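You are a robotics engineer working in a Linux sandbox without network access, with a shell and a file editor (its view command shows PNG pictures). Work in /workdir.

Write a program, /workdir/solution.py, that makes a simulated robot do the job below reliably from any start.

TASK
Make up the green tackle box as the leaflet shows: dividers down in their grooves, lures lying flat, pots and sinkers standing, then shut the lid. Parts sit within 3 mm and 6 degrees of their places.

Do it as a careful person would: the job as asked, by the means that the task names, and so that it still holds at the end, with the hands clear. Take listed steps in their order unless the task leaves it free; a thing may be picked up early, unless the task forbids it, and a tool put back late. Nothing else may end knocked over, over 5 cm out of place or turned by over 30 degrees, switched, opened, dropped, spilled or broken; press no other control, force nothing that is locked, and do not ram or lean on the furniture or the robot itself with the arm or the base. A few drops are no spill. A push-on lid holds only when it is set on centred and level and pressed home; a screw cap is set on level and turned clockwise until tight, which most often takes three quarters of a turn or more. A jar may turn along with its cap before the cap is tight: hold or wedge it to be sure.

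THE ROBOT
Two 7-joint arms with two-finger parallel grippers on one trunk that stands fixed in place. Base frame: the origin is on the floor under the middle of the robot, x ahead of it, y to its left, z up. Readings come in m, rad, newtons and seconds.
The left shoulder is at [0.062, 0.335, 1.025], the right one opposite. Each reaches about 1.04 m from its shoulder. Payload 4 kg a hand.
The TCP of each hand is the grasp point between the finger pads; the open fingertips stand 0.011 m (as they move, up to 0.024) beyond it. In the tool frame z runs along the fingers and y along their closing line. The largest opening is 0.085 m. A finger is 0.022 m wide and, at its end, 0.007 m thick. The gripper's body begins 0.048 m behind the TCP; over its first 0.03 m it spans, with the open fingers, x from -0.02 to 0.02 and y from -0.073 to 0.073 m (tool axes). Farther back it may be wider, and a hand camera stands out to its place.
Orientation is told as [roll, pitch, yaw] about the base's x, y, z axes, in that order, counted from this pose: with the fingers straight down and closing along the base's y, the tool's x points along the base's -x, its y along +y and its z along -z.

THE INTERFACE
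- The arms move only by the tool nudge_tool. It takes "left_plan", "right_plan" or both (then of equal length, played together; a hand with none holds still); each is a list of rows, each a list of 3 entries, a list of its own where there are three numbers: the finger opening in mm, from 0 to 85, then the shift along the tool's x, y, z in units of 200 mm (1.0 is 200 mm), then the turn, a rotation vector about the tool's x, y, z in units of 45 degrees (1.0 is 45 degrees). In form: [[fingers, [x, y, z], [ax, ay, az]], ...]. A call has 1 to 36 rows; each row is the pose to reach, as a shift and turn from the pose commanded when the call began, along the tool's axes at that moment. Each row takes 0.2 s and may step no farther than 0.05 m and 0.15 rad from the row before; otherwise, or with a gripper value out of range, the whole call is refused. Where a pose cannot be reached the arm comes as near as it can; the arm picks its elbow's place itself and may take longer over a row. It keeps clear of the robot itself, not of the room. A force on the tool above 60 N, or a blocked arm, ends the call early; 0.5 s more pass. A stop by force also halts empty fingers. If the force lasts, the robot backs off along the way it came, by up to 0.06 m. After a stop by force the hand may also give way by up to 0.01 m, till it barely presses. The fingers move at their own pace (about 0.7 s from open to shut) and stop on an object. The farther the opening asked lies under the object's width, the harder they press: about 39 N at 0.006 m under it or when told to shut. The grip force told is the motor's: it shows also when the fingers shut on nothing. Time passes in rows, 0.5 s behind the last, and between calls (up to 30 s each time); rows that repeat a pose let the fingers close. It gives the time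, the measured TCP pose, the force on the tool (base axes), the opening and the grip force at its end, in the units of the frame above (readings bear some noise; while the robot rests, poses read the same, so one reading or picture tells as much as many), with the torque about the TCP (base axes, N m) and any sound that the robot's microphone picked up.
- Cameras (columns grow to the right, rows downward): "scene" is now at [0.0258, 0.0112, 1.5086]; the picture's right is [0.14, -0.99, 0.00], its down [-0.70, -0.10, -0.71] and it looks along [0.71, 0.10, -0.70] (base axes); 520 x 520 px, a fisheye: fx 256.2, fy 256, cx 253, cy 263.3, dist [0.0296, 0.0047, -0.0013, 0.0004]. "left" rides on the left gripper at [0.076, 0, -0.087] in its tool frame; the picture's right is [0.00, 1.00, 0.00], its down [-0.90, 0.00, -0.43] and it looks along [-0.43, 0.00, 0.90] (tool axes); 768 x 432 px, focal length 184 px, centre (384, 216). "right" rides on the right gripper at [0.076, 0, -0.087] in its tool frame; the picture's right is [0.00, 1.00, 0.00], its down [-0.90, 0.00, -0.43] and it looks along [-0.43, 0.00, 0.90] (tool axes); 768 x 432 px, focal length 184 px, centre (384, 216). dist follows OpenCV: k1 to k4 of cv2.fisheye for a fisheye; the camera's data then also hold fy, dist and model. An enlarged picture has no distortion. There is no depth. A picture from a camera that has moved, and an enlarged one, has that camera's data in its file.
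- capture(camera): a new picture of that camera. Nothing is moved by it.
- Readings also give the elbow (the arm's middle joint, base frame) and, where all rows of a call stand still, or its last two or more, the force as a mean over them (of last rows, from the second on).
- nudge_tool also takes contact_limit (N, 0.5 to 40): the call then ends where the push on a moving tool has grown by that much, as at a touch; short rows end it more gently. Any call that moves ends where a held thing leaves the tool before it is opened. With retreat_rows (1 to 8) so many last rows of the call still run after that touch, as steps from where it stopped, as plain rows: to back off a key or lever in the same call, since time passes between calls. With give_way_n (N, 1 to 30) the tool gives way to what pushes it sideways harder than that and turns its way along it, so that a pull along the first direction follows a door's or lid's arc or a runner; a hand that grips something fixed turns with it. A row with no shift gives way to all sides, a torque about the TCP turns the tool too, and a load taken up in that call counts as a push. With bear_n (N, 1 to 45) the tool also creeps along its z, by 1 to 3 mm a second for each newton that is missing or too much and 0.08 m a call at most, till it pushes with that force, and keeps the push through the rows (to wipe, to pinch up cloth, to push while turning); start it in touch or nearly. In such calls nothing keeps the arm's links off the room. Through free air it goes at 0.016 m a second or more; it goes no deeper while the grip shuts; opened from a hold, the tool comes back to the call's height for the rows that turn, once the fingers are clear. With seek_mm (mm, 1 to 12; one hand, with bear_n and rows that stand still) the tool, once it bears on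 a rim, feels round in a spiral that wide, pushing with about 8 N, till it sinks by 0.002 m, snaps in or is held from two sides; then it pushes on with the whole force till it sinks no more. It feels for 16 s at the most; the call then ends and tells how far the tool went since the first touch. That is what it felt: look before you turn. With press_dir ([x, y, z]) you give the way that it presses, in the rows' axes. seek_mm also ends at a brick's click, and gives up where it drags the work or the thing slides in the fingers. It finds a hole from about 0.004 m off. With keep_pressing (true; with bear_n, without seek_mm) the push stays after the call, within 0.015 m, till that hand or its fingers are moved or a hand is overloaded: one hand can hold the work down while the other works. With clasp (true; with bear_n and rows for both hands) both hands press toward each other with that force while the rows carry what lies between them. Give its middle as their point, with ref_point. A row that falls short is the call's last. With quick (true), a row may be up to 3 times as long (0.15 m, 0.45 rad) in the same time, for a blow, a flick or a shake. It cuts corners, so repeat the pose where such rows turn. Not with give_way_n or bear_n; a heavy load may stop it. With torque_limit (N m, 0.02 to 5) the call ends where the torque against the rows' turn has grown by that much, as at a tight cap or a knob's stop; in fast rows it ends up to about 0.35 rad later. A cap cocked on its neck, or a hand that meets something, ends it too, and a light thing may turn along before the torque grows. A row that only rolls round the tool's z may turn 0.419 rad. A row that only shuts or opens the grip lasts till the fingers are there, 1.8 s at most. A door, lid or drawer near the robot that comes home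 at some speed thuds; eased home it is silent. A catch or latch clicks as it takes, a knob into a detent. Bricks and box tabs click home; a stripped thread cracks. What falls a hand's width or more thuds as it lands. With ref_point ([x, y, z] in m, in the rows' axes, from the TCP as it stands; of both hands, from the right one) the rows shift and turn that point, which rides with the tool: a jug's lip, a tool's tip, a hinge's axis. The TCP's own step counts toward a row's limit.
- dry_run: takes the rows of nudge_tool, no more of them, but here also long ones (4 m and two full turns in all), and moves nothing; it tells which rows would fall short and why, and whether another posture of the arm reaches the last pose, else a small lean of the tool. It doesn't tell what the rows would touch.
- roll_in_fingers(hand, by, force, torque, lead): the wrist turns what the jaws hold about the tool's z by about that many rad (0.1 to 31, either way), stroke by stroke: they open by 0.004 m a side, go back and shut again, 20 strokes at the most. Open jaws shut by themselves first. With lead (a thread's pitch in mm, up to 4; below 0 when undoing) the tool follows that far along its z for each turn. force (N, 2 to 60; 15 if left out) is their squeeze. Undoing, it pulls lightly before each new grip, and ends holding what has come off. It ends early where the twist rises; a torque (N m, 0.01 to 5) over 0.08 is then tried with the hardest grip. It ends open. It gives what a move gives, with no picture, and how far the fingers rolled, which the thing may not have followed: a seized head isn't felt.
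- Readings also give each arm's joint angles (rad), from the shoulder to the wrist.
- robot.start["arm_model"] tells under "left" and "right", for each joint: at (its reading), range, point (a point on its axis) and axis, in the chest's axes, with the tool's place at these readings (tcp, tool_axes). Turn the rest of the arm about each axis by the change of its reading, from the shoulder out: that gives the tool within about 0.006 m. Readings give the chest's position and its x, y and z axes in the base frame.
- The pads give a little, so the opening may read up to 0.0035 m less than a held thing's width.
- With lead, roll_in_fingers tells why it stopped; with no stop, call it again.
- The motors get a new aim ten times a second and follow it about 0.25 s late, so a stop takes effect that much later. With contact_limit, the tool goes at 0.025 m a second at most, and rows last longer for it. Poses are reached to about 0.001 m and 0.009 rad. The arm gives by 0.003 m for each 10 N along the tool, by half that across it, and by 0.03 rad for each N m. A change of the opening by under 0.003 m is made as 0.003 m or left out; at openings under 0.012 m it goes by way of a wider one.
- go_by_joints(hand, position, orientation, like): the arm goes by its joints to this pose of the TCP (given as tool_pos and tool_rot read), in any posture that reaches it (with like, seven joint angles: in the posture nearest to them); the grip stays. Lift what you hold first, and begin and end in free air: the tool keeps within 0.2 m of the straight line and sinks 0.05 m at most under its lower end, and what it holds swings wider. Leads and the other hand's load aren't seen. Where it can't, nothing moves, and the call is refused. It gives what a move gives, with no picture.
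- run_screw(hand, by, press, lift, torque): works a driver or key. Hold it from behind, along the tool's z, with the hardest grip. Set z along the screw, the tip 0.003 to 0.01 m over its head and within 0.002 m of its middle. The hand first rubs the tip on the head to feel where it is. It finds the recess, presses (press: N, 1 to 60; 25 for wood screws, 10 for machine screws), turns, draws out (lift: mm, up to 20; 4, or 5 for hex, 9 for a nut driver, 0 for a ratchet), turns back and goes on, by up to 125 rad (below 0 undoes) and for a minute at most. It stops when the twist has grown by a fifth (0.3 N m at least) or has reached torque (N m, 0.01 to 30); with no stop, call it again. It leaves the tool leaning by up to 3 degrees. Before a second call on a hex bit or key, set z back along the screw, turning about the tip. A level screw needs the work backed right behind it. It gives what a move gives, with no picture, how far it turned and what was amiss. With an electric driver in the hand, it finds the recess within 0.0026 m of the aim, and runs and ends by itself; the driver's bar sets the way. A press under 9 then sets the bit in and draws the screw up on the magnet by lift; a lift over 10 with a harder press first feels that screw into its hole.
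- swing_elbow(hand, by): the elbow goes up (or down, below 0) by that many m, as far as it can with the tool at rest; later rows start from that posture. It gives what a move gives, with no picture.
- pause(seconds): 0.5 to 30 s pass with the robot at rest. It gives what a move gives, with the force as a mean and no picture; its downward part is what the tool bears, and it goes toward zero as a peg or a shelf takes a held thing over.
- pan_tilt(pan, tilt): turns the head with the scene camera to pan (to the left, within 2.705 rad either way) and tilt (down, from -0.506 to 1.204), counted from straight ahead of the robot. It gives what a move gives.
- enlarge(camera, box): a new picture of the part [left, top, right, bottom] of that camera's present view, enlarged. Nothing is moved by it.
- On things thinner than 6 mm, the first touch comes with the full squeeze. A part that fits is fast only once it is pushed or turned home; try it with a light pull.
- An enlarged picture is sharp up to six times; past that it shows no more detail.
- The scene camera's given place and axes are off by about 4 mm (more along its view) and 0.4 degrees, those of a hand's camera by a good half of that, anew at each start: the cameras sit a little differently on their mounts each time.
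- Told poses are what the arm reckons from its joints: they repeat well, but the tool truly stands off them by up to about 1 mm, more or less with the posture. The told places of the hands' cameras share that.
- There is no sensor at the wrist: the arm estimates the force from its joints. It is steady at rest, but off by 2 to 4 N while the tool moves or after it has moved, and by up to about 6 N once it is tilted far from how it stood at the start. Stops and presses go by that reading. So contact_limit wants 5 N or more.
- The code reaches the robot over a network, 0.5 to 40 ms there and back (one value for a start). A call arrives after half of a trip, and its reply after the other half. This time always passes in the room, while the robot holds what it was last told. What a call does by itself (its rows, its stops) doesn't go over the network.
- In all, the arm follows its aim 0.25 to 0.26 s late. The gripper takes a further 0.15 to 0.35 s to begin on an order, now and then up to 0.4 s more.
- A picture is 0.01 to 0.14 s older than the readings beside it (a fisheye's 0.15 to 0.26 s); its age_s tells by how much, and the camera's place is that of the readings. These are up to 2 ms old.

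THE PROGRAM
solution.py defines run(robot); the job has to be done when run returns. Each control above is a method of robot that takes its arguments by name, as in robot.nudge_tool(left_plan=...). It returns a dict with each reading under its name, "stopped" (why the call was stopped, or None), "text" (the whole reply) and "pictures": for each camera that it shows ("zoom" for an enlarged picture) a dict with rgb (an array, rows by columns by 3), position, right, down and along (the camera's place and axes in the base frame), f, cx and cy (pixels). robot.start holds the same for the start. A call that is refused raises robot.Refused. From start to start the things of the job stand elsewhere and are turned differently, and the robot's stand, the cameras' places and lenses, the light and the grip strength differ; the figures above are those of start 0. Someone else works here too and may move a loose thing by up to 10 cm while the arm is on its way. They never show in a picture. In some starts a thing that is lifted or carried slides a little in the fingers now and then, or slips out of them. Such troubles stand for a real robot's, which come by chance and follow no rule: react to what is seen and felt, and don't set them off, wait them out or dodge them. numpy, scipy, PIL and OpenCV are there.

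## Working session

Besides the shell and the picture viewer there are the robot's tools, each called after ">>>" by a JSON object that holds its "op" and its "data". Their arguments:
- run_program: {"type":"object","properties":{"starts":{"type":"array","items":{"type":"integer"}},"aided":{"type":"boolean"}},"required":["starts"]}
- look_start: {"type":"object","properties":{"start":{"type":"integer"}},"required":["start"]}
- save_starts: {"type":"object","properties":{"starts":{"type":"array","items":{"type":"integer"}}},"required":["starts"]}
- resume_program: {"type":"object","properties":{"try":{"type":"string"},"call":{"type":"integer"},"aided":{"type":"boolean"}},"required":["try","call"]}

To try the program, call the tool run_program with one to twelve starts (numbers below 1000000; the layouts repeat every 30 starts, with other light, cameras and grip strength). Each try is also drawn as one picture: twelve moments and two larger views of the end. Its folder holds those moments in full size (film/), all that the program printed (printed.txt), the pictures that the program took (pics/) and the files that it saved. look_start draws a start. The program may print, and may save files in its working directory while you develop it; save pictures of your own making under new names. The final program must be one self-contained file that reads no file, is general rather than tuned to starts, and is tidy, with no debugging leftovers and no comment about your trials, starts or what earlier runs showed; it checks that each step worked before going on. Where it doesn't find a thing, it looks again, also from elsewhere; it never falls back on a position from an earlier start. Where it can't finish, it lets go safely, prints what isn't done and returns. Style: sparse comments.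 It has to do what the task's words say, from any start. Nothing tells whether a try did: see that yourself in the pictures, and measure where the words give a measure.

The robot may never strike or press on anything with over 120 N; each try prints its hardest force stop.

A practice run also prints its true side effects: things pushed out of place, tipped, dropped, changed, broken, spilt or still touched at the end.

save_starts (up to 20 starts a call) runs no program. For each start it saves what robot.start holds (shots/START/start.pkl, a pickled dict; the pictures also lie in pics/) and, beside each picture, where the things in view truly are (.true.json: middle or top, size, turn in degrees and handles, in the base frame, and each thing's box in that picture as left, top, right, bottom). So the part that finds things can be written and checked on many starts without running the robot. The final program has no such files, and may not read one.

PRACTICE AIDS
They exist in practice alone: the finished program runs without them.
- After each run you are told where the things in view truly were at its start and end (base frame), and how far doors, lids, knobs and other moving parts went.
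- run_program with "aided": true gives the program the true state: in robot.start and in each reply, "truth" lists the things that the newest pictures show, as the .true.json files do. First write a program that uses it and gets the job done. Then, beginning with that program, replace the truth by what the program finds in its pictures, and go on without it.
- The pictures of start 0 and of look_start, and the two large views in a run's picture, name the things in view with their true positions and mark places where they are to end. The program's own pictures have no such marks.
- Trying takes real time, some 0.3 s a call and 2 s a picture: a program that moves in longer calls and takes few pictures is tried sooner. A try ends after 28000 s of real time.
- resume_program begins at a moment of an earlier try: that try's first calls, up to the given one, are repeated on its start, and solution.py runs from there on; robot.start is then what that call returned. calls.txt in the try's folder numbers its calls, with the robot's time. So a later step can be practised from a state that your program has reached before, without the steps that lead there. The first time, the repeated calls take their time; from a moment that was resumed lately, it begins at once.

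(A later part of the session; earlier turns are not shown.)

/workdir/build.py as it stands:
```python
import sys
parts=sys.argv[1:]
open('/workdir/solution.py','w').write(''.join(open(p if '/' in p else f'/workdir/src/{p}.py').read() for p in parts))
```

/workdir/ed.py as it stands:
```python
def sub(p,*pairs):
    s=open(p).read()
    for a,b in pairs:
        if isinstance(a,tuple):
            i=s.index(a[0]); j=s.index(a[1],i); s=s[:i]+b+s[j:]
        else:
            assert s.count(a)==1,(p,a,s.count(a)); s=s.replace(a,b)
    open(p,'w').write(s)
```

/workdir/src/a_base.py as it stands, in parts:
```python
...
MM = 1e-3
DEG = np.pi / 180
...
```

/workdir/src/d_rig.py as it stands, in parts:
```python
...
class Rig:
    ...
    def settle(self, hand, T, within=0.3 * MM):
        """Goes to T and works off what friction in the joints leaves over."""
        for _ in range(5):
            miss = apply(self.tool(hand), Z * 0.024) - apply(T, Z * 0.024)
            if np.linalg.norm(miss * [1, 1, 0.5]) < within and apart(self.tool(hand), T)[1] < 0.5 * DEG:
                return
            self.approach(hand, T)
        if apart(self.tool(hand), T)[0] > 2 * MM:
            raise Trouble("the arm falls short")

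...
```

```bash
cd /workdir && cat b.sh && grep -n "def flatten" -A 75 src/f_job.py
```

```text
python /workdir/build.py a_base b_arm bb_things c_see cc_find cd_stray d_rig e_plan f_job "$@"
443:    def flatten(self, lure):
444-        """Rolls a lure onto its flat under the shut fingertips, if need be; tells whether it was."""
445-        rig, height = self.rig, lure.kind.height
446-        stance = self.planner.touch(lure.T, fingertips((10, 0, height / MM), (180, 150, 210)), 0, lure)
447-        if stance is None:
448-            lure.rolled = False
449-            return False
450-        hand = stance.hand
451-
452-        def tips(above):
453-            return shifted(lure.T @ stance.hold.tool, above * Z)
454-
455-        def hover():
456-            if self.world.off_box(lure.place) < 0:
457-                self.see_box(14 * MM)
458-            self.see(lure, 14 * MM, 15 * DEG)
459-            return lure.T
460-
461-        self.enter(stance)
462-        before = hover()
463-        for stroke in range(7):
464-            rig.approach(hand, tips(14 * MM))
465-            roll = self.see_roll(lure, 5 * MM, 4 * DEG)
466-            if not lure.rolled or stroke == 6:
467-                break
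468-            rig.settle(hand, tips(8 * MM), 0.6 * MM)
469-            rig.slide(hand, tips(-5 * MM), 0.003, touch=5)
470-            rig.nudge(hand, -0.8 * MM * Z)
471-            gone = 0
472-            if stroke % 3 == 2 and roll <= -28 * DEG:
473-                roll = -roll
474-            for _ in range(3):
475-                way = np.clip(gone + (roll + DEG) * height, -9 * MM, 9 * MM) - gone
476-                rig.nudge(hand, way * lure.T[:3, 1], 2 * MM)
477-                lure.T, gone = shifted(lure.T, way / 2 * lure.T[:3, 1]), gone + way
478-                roll = self.see_roll(lure, 5 * MM, 4 * DEG)
479-                if abs(roll + DEG) < 1.2 * DEG or abs(gone) > 8.9 * MM:
480-                    break
481-            rig.nudge(hand, 4 * MM * Z, MM)
482-        lure.rolled = False
483-        self.leave()
484-        lure.T = hover() if stroke else before
485-        return stroke > 0
486-
487-    def coax(self, thing, stance, way, press):
488-        """Feels down to a thing or to the floor beside it, and goes along with the fingertips that much deeper."""
489-        rig, hand, before = self.rig, stance.hand, thing.place
490-        self.enter(stance)
491-        if self.world.off_box(before) < 0:
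492-            self.see_box(14 * MM)
493-        self.see(thing, 5 * MM, 8 * DEG)
494-        tips = shifted(stance.T @ stance.hold.tool, thing.place - before)
495-        self.world.loose.remove(thing)
496-        self.suspect(thing.place + way / 2)
497-        for above in (0.032, 0.006) if press < 0 else (0.025,):
498-            rig.settle(hand, shifted(tips, above * Z), 0.5 * MM)
499-        if rig.slide(hand, shifted(tips, -8 * MM * Z), 4 * MM, touch=5):
500-            rig.nudge(hand, -press * Z, MM)
501-            rig.nudge(hand, way, 3 * MM, touch=12)
502-        rig.nudge(hand, 5 * MM * Z, 2 * MM)
503-        self.leave()
504-
505-    def draw_box(self, by):
506-        world = self.world
507-        stance = self.planner.touch(world.box, wall_holds(), 8)
508-        if stance is None:
509-            raise Stuck("the box is out of reach")
510-        self.enter(stance)
511-        self.see_box(14 * MM)
512-        self.rig.approach(self.hand, shifted(world.box @ stance.hold.tool, 0.35 * stance.lift))
513-        self.see_box(2 * MM)
514-        self.pinch(world.box, stance)
515-        start = self.tool()
516-        try:
517-            for share in np.linspace(0, 1, 2 + int(np.linalg.norm(by) / 0.04))[1:]:
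518-                self.rig.approach(self.hand, shifted(start, share * by), 1.3 * MM)  # any faster, and the parts creep
```

```bash
cd /workdir && cat > /tmp/e.py <<'EOF'
import sys; sys.path.insert(0,'/workdir')
from ed import sub
sub('src/f_job.py',
("""            for _ in range(3):
                way = np.clip(gone + (roll + DEG) * height, -9 * MM, 9 * MM) - gone""",
"""            for _ in range(5):
                way = np.clip(gone + roll * height, -9 * MM, 9 * MM) - gone"""),
("if abs(roll + DEG) < 1.2 * DEG or abs(gone) > 8.9 * MM:", "if abs(roll) < 1.2 * DEG or abs(gone) > 8.9 * MM:"))
EOF
python /tmp/e.py; cat src/f_job.py
```

```text
# ---------------------------------------------------------------- looking about

class Stuck(Exception):
    """The job can't be taken any further."""


class Scout:
    """Moves the hand that is at work about the table, and keeps the world up to date."""

    def __init__(self, robot):
        self.rig, self.world = Rig(robot), World()
        self.planner = Planner(self.rig, self.world)
        self.hand, self.held, self.exit = "left", None, None
        self.doubts, self.hints, self.faces, self.tries = [], [], {}, Counter()
        self.box_in_doubt, self.box_measured = False, False

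    def tool(self):
        return self.rig.tool(self.hand)

    def load(self):
        return [placed(self.held.T, self.held.kind.body)] if self.held else []

    def travel(self, hand, goal, opening=None):
        if hand != self.hand:
            self.park()
            self.hand = hand
        if opening not in (None, self.rig.asked[hand]):
            if not self.planner.may_grip(hand, opening):
                self.park()
            self.rig.grip(hand, opening)
        if np.abs(goal - self.rig.joints(hand)).max() > 0.01:
            try:
                for q in [goal] if self.world.box is None else self.planner.route(hand, goal, self.load()):
                    self.rig.swing(hand, q)
            except Blocked:
                self.planner.shunned[hand].append(goal)
                raise

    def park(self):
        self.travel(self.hand, np.append(PARKED[:6], np.clip(self.rig.joints(self.hand)[6], -1.6, 1.6)))

    def calibrate(self, hand):
        """Finds the mount of a hand's camera, against other backgrounds if the fingers don't stand out."""
        found, q = [], self.rig.joints(hand)
        self.rig.swing(hand, PARKED + [q[0], 0, q[0], 0, 0, 0, q[6]])  # the elbow rises in its own plane, off the wall
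        for roll in (np.clip(q[6], -1.6, 1.6), 0, 1.6, -1.6):
            self.travel(hand, np.append(PARKED[:6], roll))
            found.append(self.rig.calibrate(hand))
            if found[-1][0] > 0.8:
                break
        quality, self.rig.mounts[hand] = max(found, key=lambda f: f[0])
        if quality < 0.55:
            raise Stuck(f"the {hand} camera doesn't show the fingers")

    def scan(self, camera):
        """A map of the table by the head's camera, or by that of a hand held high over it."""
        tiles = [(np.array([x, y, TABLE]), half) for x, half in ((0.38, 64), (0.72, 56)) for y in (0.36, 0, -0.36)]
        if camera == "scene":
            return Scan([self.rig.overlook(place, half) for place, half in tiles])
        above = pose((0.42, 0.17 if camera == "left" else -0.17, 1.17), DOWN)
        self.travel(camera, self.rig.chains[camera].solve(above[None], 0.0)[0][0])
        scan = Scan([self.rig.look(camera, place + corners((-200, 200), (-210, 210), 0)) for place, _ in tiles])
        scan.cover(scan.views[0].blockers[:10], 3)
        return scan

    def survey(self):
        self.park()
        for camera in ("scene",) + HANDS:
            if self.take_stock(self.scan(camera)) and self.world.rack is not None:
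                return
        if self.world.box is None:
            raise Trouble("the box is not in sight")

    def take_stock(self, scan):
        world = self.world
        if world.front is None:
            world.front, world.wall = scan.table_edges()
        scan.free &= (scan.points[..., 0] > world.front) & (scan.points[..., 1] < world.wall - 0.01)
        world.cards = world.cards or scan.cards()
        scan.free &= scan.points[..., 0] < world.back()
        for card in world.cards:
            scan.cover(placed(card, CARD_BODY), 3)
        box, lid = scan.box(world.box)
        if box is None:
            return False
        if world.box is None:
            world.box, world.lid = box, lid
        if np.any(np.array(apart(box, world.box)) > [0.011, 2.5 * DEG]) or lid != world.lid:
            world.move_box(box)
            world.lid, self.box_in_doubt, self.box_measured = lid, bool(world.packed), False
        scan.cover(placed(box, BOX_OUTSIDE), 3)
        scan.cover(placed(lid_pose(box, lid), LID_OPAQUE), 2)
        rack = scan.rack()
        if rack is not None and (world.rack is None or np.linalg.norm((rack - world.rack)[:3, 3]) > 0.03):
            world.move_rack(None)
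            world.rack = rack
            world.loose += [Thing(DIVIDER, rack @ slot) for slot in RACK_SLOTS if world.missing()[DIVIDER] == len(RACK_SLOTS)]
        if world.rack is not None:
            scan.cover(placed(world.rack, block((-98, 98), (-28, 28), (0, 36))), 3)
        world.loose = [thing for thing in world.loose if thing.sure or world.racked(thing)]
        for thing in world.loose:
            scan.cover(placed(thing.T, thing.kind.body), 9)
        for kind in KINDS:
            world.loose += scan.things(kind, world.missing()[kind], self.doubts)
        world.correct(box[:3, 3], 0.24, (world.box - box)[:3, 3])
        return True

    def see(self, thing, reach, spin):
        """Measures a loose thing with the hand's camera; forgets it if it isn't there."""
        world, view = self.world, self.rig.look(self.hand, thing.around(reach + 6 * MM))
        T, thing.quality = refit(thing, [view], reach, spin, [world.screens(thing)])
        if thing.quality < (0.3 if thing.kind.form == "lure" or not thing.upright else 0.4):
            world.loose.remove(thing)
            self.doubts.append(thing)
            self.suspect(thing.place)
            raise Trouble(f"the {thing.kind.name} isn't where it was")
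        if not thing.sure and not world.racked(thing):
            world.correct(thing.place, 0.1, (T - thing.T)[:3, 3])
        thing.T, thing.sure = T, True
        return view

    def see_roll(self, lure, reach, spin):
        """How far a lure is rolled off its flat. Where its eye doesn't show, that is far."""
        view = self.see(lure, reach, spin)
        roll = find_roll(lure, view)
        roll = -28 * DEG if roll is None else np.clip(roll, -28 * DEG, 28 * DEG)
        lure.rolled = not -8 * DEG < roll < 9 * DEG
        return roll

    def see_box(self, reach, views=None):
        world = self.world
        views = views or [self.rig.look(self.hand, apply(world.box, corners((-130, 130), (-68, 68), RIM)))]
        T, quality = fit(world.box, [(view, BOX_SHAPE) for view in views],
                         shifts(reach, X, Y) + shifts(2 * MM, Z) + turns(6 * reach, Z),
                         [placed(self.tool(), blocks) for blocks in self.load()])
        if quality < 0.35 or abs(T[2, 3] - TABLE) > 5 * MM:
            raise Trouble("the box isn't where it was")
        if not self.box_measured:
            world.correct(T[:3, 3], 0.24, (T - world.box)[:3, 3])
        moved, self.box_measured = self.box_measured and apart(T, world.box)[0] > 6 * MM, True
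        world.move_box(T)
        if moved:
            self.box_in_doubt = bool(world.packed)
            raise Trouble("the box has moved")

    def see_rack(self):
        world = self.world
        view = self.rig.look(self.hand, apply(world.rack, corners((-120, 120), (-45, 45), 16)))
        dividers = [(apply(inverse(world.rack) @ thing.T, cloud), cue)
                    for thing in filter(world.racked, world.loose) for cloud, cue in DIVIDER.shape[:1]]
        T, quality = fit(world.rack, [(view, RACK_SHAPE + dividers)], shifts(18 * MM, X, Y) + turns(5 * DEG, Z))
        world.move_rack(T if quality > 0.3 else None)
        if world.rack is None:
            raise Trouble("the rack isn't where it was")

    def see_lid(self):
        world = self.world
        view = self.rig.look(self.hand, np.vstack([apply(lid_pose(world.box, angle), corners((-130, 130), (-135, 0), 0))
                                                   for angle in (LID_SHUT, LID_STOP)]))
        angle, quality = find_lid(world.box, [view])
        if quality > 0.25:
            world.lid = angle

    def suspect(self, place):
        """Notes a place where something may have come to lie."""
        self.hints.append(np.append(place[:2], TABLE + 0.01))
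        self.box_in_doubt |= self.world.off_box(place) < 0.08

    def look_round(self, place, region, distance=0.1):
        """Pictures of a region from four sides."""
        hand, postures = self.planner.lookout(place, distance)
        views = []
        for q in postures[::-1] if hand and self.rig.joints(hand)[6] > 0 else postures:
            self.travel(hand, q, 85)
            views.append(self.rig.look(hand, region))
        return views

    def puzzling(self, thing):
        """Whether it takes a close look to tell which way up a thing is."""
        return not thing.upright or thing.kind in self.faces or thing.kind is DIVIDER and not self.world.racked(thing)

    def vague(self):
        """The things that a survey didn't show well enough."""
        return [thing for thing in self.world.loose
                if not (thing.sure or self.world.racked(thing)) and (thing.quality < 0.6 or self.puzzling(thing))]

    def pick_out(self, views, place):
        """Adds what is missing or vague, as far as the pictures show it; what isn't in a seat gets a closer look."""
        world, guesses = self.world, self.vague()
        world.loose = [thing for thing in world.loose if thing not in guesses]

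        def credible(thing):
            near = 4 * MM if world.off_box(thing.place) < 0.02 else 0.03
            return sum(other.kind is thing.kind and np.linalg.norm(other.place - thing.place) < near for other in self.doubts) < 3

        while found := [thing for kind in world.missing()
                        for thing in list(filter(credible, locate(kind, views, place, 0.17, world)))[:1]]:
            thing = max(found, key=lambda thing: thing.quality)
            if thing.quality < 0.7 or self.puzzling(thing):
                thing = self.examine(thing, views)
            if thing:
                world.loose.append(thing)
        for guess in guesses:
            if world.missing()[guess.kind] and all(np.linalg.norm(guess.place - thing.place) > 0.02 for thing in world.things()):
                world.loose.append(guess)

    def examine(self, thing, views):
        """The thing as it lies by close pictures from all round, or None if it isn't there."""
        close = self.look_round(thing.place, thing.around(0.02), 0.07)
        if not close and thing.quality > 0.5:
            return thing
        views = (views[-4:] if self.world.veiled(thing.place) else []) + [self.rig.look(self.hand, thing.around(0.13))]
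        for again in locate(thing.kind, close + views, thing.place, 0.024, self.world) if close else ():
            if again.kind is DIVIDER:
                again.T = righted(again, close, [self.world.screens()])
            if again.kind.form == "lure":
                again.flipped = self.wrong_side(again, close)
            return again
        self.doubts += [thing] * 3

    def wrong_side(self, lure, views):
        """Whether a lure shows no eye on top, or another pattern than it did at first."""
        if self.world.off_box(lure.place) > 0 and not any(shows_eye(lure, view) for view in views):
            return True
        patterns = [speckles(lure, view, self.world.screens()) for view in views]
        matches = [likeness(known, pattern) for known in self.faces.get(lure.kind, ()) for pattern in patterns]
        return np.isfinite(matches).any() and np.nanmax(matches) < 0.36

    def confirm(self, thing):
        """Takes a close look at a thing that the survey didn't show well."""
        self.world.loose.remove(thing)
        thing = self.examine(thing, [])
        if thing is None:
            return self.survey()
        thing.sure = True
        self.world.loose.append(thing)

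    def search(self, place):
        views = self.look_round(place, place + corners((-120, 120), (-120, 120), 0))
        if views:
            self.pick_out(views, place)
        for thing in self.world.strays():
            self.book(thing)

    def inspect(self):
        """Checks every part in the box, and finds what has strayed into it."""
        world = self.world
        middle = apply(world.box, 0.02 * Z)
        views = self.look_round(middle, apply(world.box, corners((-150, 150), (-90, 90), (0, RIM))))
        if not views:
            raise Stuck("the box is out of reach")
        self.see_box(14 * MM, views)
        world.loose = [thing for thing in world.loose if thing not in world.strays()]
        for slot in list(world.packed):
            part = world.unpack(slot)
            screens = [world.screens(part)]
            T, part.quality = refit(part, views, 5 * MM, 6 * DEG, screens, 4 * MM * (part.kind is DIVIDER))
            if part.quality > (0.4 if part.kind.form == "lure" else 0.58):
                part.T = part.T if part.kind.form == "lure" and np.all(np.array(apart(T, part.T)) < [3 * MM, 4 * DEG]) else T
            elif share_in_view(part, views, screens) > 0.3:
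                world.loose.remove(part)
                self.hints.append(part.place)
        self.pick_out(views, middle)
        for thing in world.strays():
            self.book(thing)
        self.box_in_doubt = False

    def book(self, thing, tries=0):
        """Counts a thing as packed if it sits in a seat; the more tries it has taken, the less is asked."""
        slot, seat = self.world.seating(thing)
        off, askew = apart(seat, thing.T)
        if thing.kind is DIVIDER:  # its grooves hold it sideways, and it can't sit too low
            x, _, z = (inverse(seat) @ thing.T)[:3, 3]
            off = np.hypot(x, max(z, 0)) if off < 6 * MM else off
        tries = max(tries, self.tries["pack", slot], self.tries["check", None])
        slack = np.interp(tries, [2, 5, 9], [2.2, 2.8, 6]) + (thing.kind is DIVIDER)
        if off < slack * MM and askew < 2 * slack * DEG and not (thing.rolled or thing.flipped):
            self.world.pack(thing, slot)
        return thing not in self.world.loose


# ---------------------------------------------------------------- handling things

class Handler(Scout):
    """Takes things and puts them down, rolls lures flat, draws the box and shuts it."""

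    def __init__(self, robot):
        super().__init__(robot)
        self.hold, self.grasp = None, None

    def enter(self, stance):
        self.travel(stance.hand, stance.q, None if self.held else stance.opening)
        self.exit = self.tool()[:3, 3], unit(stance.lift)

    def leave(self):
        if self.exit:
            (place, way), self.exit = self.exit, None
            left = (place - self.tool()[:3, 3]) @ way
            for length, stride in ((min(left, 0.025), 0.008), (left - 0.025, 0.02)):
                if length > MM:
                    self.rig.nudge(self.hand, length * way, stride)

    def pinch(self, T, stance):
        """Goes in from close by and shuts the fingers on what is at T."""
        rig, hand, hold = self.rig, self.hand, stance.hold
        hold.price += 1.5  # stays on a hold that fails
< truncated lines 309-497 >
...:
            rig.settle(hand, shifted(tips, above * Z), 0.5 * MM)
        if rig.slide(hand, shifted(tips, -8 * MM * Z), 4 * MM, touch=5):
            rig.nudge(hand, -press * Z, MM)
            rig.nudge(hand, way, 3 * MM, touch=12)
        rig.nudge(hand, 5 * MM * Z, 2 * MM)
        self.leave()

    def draw_box(self, by):
        world = self.world
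        stance = self.planner.touch(world.box, wall_holds(), 8)
        if stance is None:
            raise Stuck("the box is out of reach")
        self.enter(stance)
        self.see_box(14 * MM)
        self.rig.approach(self.hand, shifted(world.box @ stance.hold.tool, 0.35 * stance.lift))
        self.see_box(2 * MM)
        self.pinch(world.box, stance)
        start = self.tool()
        try:
            for share in np.linspace(0, 1, 2 + int(np.linalg.norm(by) / 0.04))[1:]:
                self.rig.approach(self.hand, shifted(start, share * by), 1.3 * MM)  # any faster, and the parts creep
        finally:
            gone = (self.tool() - start)[:3, 3] * [1, 1, 0]
            world.move_box(shifted(world.box, gone))
            world.drawn, self.box_measured = world.drawn + gone, False
            self.rig.grip(self.hand, stance.opening)
        self.leave()
        self.survey()

    def lower_lid(self, hand, q, style):
        rig, world = self.rig, self.world
        self.travel(hand, q, LID_OPENING)
        self.see_box(14 * MM)
        path = lid_path(world.box, *style)
        self.exit = self.tool()[:3, 3], Z
        rig.approach(hand, shifted(path[0], 0.03 * Z))
        rig.approach(hand, path[0], 0.008)
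        rig.follow(hand, path[1:])
        rig.nudge(hand, -0.012 * world.box[:3, 1], 2 * MM)
        self.exit = self.tool()[:3, 3] + 0.08 * Z, Z
        self.leave()
        self.see_lid()

    def latch(self):
        """Presses the lid's edge down until it stays there; tells whether it does. A jolt would roll the lures."""
        stance = self.planner.supposing(lid=0).touch(self.world.box, fingertips((0, -55, 48), range(0, 360, 90)), 0)
        if stance is None:
            raise Stuck("the lid's catch is out of reach")
        rig, hand, above = self.rig, stance.hand, self.world.box @ stance.hold.tool

        def feel():
            rig.approach(hand, above)
            if not rig.slide(hand, shifted(above, -0.02 * Z), 0.6 * MM, touch=5):
                raise Trouble("the lid isn't where it was")
            return 48 + (self.tool() - above)[2, 3] / MM

        self.enter(stance)
        ajar = feel()
        for _ in range(60):
            if "click" in rig.now["text"] or rig.now[hand + "_force"][2] > 46:
                break
            rig.nudge(hand, -MM * Z, 0.6 * MM)
        rig.nudge(hand, 0.014 * Z, MM)
        shut = feel() < max(39, ajar - 2)
        rig.nudge(hand, 5 * MM * Z, MM)
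        self.leave()
        return shut


# ---------------------------------------------------------------- the job

class Job(Handler):
    """Chooses each next step from what is known of the table."""

    def __init__(self, robot):
        super().__init__(robot)
        self.order = list(range(len(LEAFLET)))
        self.places, self.stroked, self.berth = [], [], None
        self.prepared, self.checked, self.shut = False, False, False

    def run(self):
        for hand in HANDS:
            self.calibrate(hand)
        upset = True
        while not self.shut:
            try:
                if upset:
                    self.regroup()
                upset = False
                self.step()
            except Trouble as trouble:
                print(f"Looking again: {trouble}")
                self.count("get on", None, 40)
                upset = True

    def regroup(self):
        if self.held:
            self.rig.grip(self.hand, self.rig.asked[self.hand])
            if not self.holding():
                self.held = None
                self.suspect(self.tool()[:3, 3])
                self.hold.price += 2 * (self.tries["slip", self.hold] > 0)
                self.tries["slip", self.hold] += 1
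        self.checked = False
        self.leave()
        self.survey()

    def step(self):
        world = self.world
        rolled = [thing for thing in world.loose if thing.rolled]
        flipped = [thing for thing in world.loose if thing.flipped and thing.tilt < 15 * DEG and thing not in world.strays()]
        likely = [thing for thing in self.vague() if not self.hints or apart(pose(self.hints[-1]), thing.T)[0] < 0.15]
        if not world.missing() and not self.vague():
            self.hints, self.places = [], []
        if self.held:
            self.set_down()
        elif world.lid == LID_SHUT:
            self.finish()
        elif self.box_in_doubt:
            self.inspect()
        elif likely:
            self.count("make things out", None, 40)
            self.confirm(likely[0])
        elif flipped:
            self.turn_over(flipped[0])
        elif rolled:
            self.count("flatten", rolled[0].kind, 10)
            self.flatten(rolled[0])
            self.book(rolled[0])
        elif world.strays() and not self.hints:
            self.clear(max(world.strays(), key=lambda thing: thing.place[2]))
        elif world.missing() or self.vague():
            self.hunt()
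        elif not self.prepared:
            self.prepare()
        elif world.due():
            self.pack()
        elif np.linalg.norm(world.drawn) > LEEWAY:
            self.draw_box(-world.drawn)
        elif not self.checked:
            self.check()
        else:
            self.count("shut the lid", None, 5)
            way = self.planner.lid_way()
            self.lower_lid(*way) if way else self.make_room(Planner.lid_way, -X)

    def prepare(self):
        """While the box is empty, chooses its place, gets the parts out from under it and its lid, and draws it there."""
        world, home = self.world, self.planner.undrawn()
        self.berth = home.berth() if self.berth is None else self.berth
        world.reserved = [shifted(home.world.box, self.berth)]
        with contextlib.suppress(Stuck):
            for thing in home.hindered(world.reserved[0]):
                self.count("free the parts", None, 12)
                return self.fetch(thing)
        with contextlib.suppress(Stuck):
            self.count("place the box", None, 4)
            for box in (home.world.box, world.reserved[0]):
                if apart(box, world.box)[0] > 0.015:
                    self.draw_box((box - world.box)[:3, 3])
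        self.prepared, world.reserved = True, []

    def open_slots(self):
        """The slots that may be filled now."""
        stage = next((stage for stage in STAGES if set(stage) - set(self.world.packed)), ())
        return [slot for slot in self.order if slot in stage and slot not in self.world.packed]

    def fill(self, move, slot):
        self.count("pack", slot, 10)
        self.checked = False
        self.carry(move)

    def pack(self):
        world, planner, slots = self.world, self.planner, self.open_slots()
        reached = list(filter(planner.reaches, slots))
        if not reached:
            return self.make_room(lambda planner: planner.reaches(slots[0]), -X)
        for slot in reached:
            things = [thing for thing in world.loose if thing.kind is LEAFLET[slot][0]]
            if move := cheapest(planner.pack(thing, slot) for thing in things):
                return self.fill(move, slot)
            if self.tries["relay", slot] < 6 and (move := next(filter(None, (planner.relay(thing, slot) for thing in things)), None)):
                self.tries["relay", slot] += 1
                return self.carry(move)
            self.order.append(self.order.pop(self.order.index(slot)))
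        if self.tries["relay", slot] < 6:
            return self.fetch(things[0])
        self.tries["relay", slot] = 0
        self.make_room(lambda planner: list(itertools.islice(planner.stations(things[0], slot), 1)), -X)

    def make_room(self, helps, toward):
        """Draws the box to a place where the next step can be done; what is in the way goes first."""
        world, planner = self.world, self.planner
        self.count("make room", None, 14)
        for box in planner.box_places(toward, 0.15):
            in_way = planner.in_way(box)
            if helps(planner.without(*in_way).supposing(box=box)):
                if not in_way:
                    return self.draw_box((box - world.box)[:3, 3])
                if all(moves := [planner.supposing(reserved=world.reserved + [box]).relay(thing) for thing in in_way]):
                    return self.carry(moves[0])
        raise Stuck("the next step is out of reach")

    def clear(self, stray):
        """Moves a stray to its seat or out of the box; what keeps the fingers from it comes out first."""
        world, planner = self.world, self.planner
        slot, seat = world.seating(stray)
        off, askew = apart(seat, stray.T)
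        near = stray.fit and stray.kind is not DIVIDER and off < 0.024 and askew < 40 * DEG and not hidden(
            apply(seat, stray.kind.middle), stray.place[None], world.parts(stray))[0]
        self.checked = False
        if near and stray.kind.form == "lure" and stray.rolled is None:
            self.flatten(stray)
            return self.book(stray)
        stance = near and self.tries["pack", slot] < 6 and planner.shove(stray, seat)
        if stance:
            self.count("pack", slot, 10)
            return self.shove(stray, stance)
        move = (near or slot in self.open_slots()) and planner.pack(stray, slot)
        if move:
            return self.fill(move, slot)
        if near and self.tries["pack", slot] < 5 and self.book(stray, 5):
            self.tries["pack", slot] = 5
            return
        self.count("clear the box", None, 40)
        beside = [thing for thing in world.strays() if thing is not stray and outside(stray.place, placed(thing.T, thing.kind.body)).min() < 0.03]
        move = next(filter(None, map(planner.relay, [stray] + beside)), None)
        stroke = not move and planner.stroke(stray, (seat - stray.T)[:3, 3] * [1, 1, 0] if near else world.to_open(stray))
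        futile = len(self.stroked) > 3 or any(np.linalg.norm(place - stray.place) < 3 * MM for place in self.stroked)
        if move := move or (futile or not stroke) and self.unpack_beside(stray):
            self.stroked = []
            return self.carry(move)
        if not stroke:
            raise Stuck(f"the {stray.kind.name} can't be got out of the box")
        self.stroked.append(stray.place)
        self.coax(stray, *stroke)

    def unpack_beside(self, stray):
        """A move that takes a part near a stray out of the box again, those of its own row first; or None."""
        world = self.world
        row = np.sign(apply(inverse(world.box), stray.place)[1])
        gaps = {slot: np.linalg.norm(world.part(slot).place - stray.place) for slot in world.packed}
        for slot in sorted((slot for slot in gaps if gaps[slot] < 0.08), key=lambda slot: gaps[slot] + (LEAFLET[slot][1] != row)):
            lying, part = world.packed[slot], world.unpack(slot)
            if move := self.planner.relay(part):
                return move
            part.T = world.box @ lying
            world.pack(part, slot)
        return next(filter(None, map(self.planner.relay, world.strays())), None)

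    def turn_over(self, lure):
        """A lure on its edge is rolled flat and looked at again; one on its wrong side is turned over."""
        self.tries["turn over", lure.kind] += 1
        if self.tries["turn over", lure.kind] > 12:
            lure.flipped = False
        elif lure.rolled is None:
            lure.sure = not self.flatten(lure)
        elif move := self.planner.overturn(lure):
            self.carry(move)
        else:
            self.fetch(lure)

    def fetch(self, thing):
        """Gets a thing that can't be taken as it should be into the open: by hand, or by drawing the box away."""
        planner = self.planner
        self.count("get at a part", thing.kind, 16)
        if move := planner.relay(thing):
            return self.carry(move)
        for way in planner.ways_out(thing) if not self.world.racked(thing) and self.tries["get at a part", thing.kind] % 4 else ():
            if stance := thing.upright and thing.kind is not DIVIDER and planner.shove(thing, shifted(thing.T, way)):
                return self.shove(thing, stance, way)
            if stroke := planner.stroke(thing, way):
                return self.coax(thing, *stroke)
        self.make_room(lambda planner: planner.relay(thing), unit(self.world.box[:3, 3] - thing.place))

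    def hunt(self):
        """Looks for what is missing: where it was lost, in and behind the box, in the rack, then all over."""
        world = self.world
        if self.hints:
            self.places.insert(0, self.hints.pop())
        if not self.places:
            self.count("find everything", None, 3)
            self.box_in_doubt, self.doubts = True, []
            self.places = [*([world.rack[:3, 3]] if world.rack is not None and world.missing()[DIVIDER] else []),
                           *apply(world.box, corners((-70, 70), 170, 10)),
                           *grid(np.arange(world.front + 0.09, 0.8, 0.19), np.arange(world.wall - 0.1, -0.65, -0.2), [TABLE + 0.01])]
        else:
            self.search(self.places.pop(0))

    def check(self):
        """The last look into the box, with a close one at each lure."""
        self.count("check", None, 12)
        self.inspect()
        self.checked = not self.world.due()
        for slot in [slot for slot in self.world.packed if LEAFLET[slot][0].form == "lure"] * self.checked:
            lying, lure = self.world.packed[slot], self.world.unpack(slot)
            if self.flatten(lure):
                self.checked &= self.tries["check", None] > 6
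                self.book(lure)
            else:
                lure.T = self.world.box @ lying
                self.world.pack(lure, slot)

    def finish(self):
        for thing in self.world.strays():
            self.book(thing)
        if self.world.due():
            raise Stuck("the lid has fallen shut")
        self.count("latch the lid", None, 3)
        self.shut = self.latch()

    def withdraw(self):
        """Lets go of whatever is held, low over the table, and takes the hands away."""
        for action in (self.leave, lambda: self.held and self.set_down(), self.leave, self.park):
            try:
                action()
            except (Trouble, Stuck) as trouble:
                print(f"While withdrawing: {trouble}")


def run(robot):
    job = Job(robot)
    try:
        job.run()
    except (Stuck, Trouble) as reason:
        left = [LEAFLET[slot][0].name for slot in job.world.due()] + ["shutting the lid"]
        print(f"Stopped: {reason}. Not done: {', '.join(left)}.")
    job.withdraw()
    if job.shut:
        print("The tackle box is made up and shut.")
```

```bash
cd /workdir && sh b.sh && python -m pyflakes solution.py 2>/dev/null; python -c "import ast;ast.parse(open('solution.py').read())" && wc solution.py && cp solution.py good_076.py && grep -n "open(\|truth\|log(" solution.py | head; diff good_074.py solution.py
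```

```text
  2607  16667 134817 solution.py
393:        self.log = cv2.GaussianBlur(np.log(self.rgb.astype(np.float32) + 12), (0, 0), 0.8)
568:        self.light, self.burnt = colours.mean(2), (log[..., :2].min(2) > np.log(254)) & (log[..., 2] > np.log(180))
762:    return fine * ~ndimage.binary_dilation(blocked | edges | (light > np.log(261)), iterations=4)
835:        glare = self.log.min(2) > np.log(180)
1256:    def to_open(self, thing):
2505:        stroke = not move and planner.stroke(stray, (seat - stray.T)[:3, 3] * [1, 1, 0] if near else world.to_open(stray))
2254,2255c2254,2255
<             for _ in range(3):
<                 way = np.clip(gone + (roll + DEG) * height, -9 * MM, 9 * MM) - gone
---
>             for _ in range(5):
>                 way = np.clip(gone + roll * height, -9 * MM, 9 * MM) - gone
2259c2259
<                 if abs(roll + DEG) < 1.2 * DEG or abs(gone) > 8.9 * MM:
---
>                 if abs(roll) < 1.2 * DEG or abs(gone) > 8.9 * MM:
```

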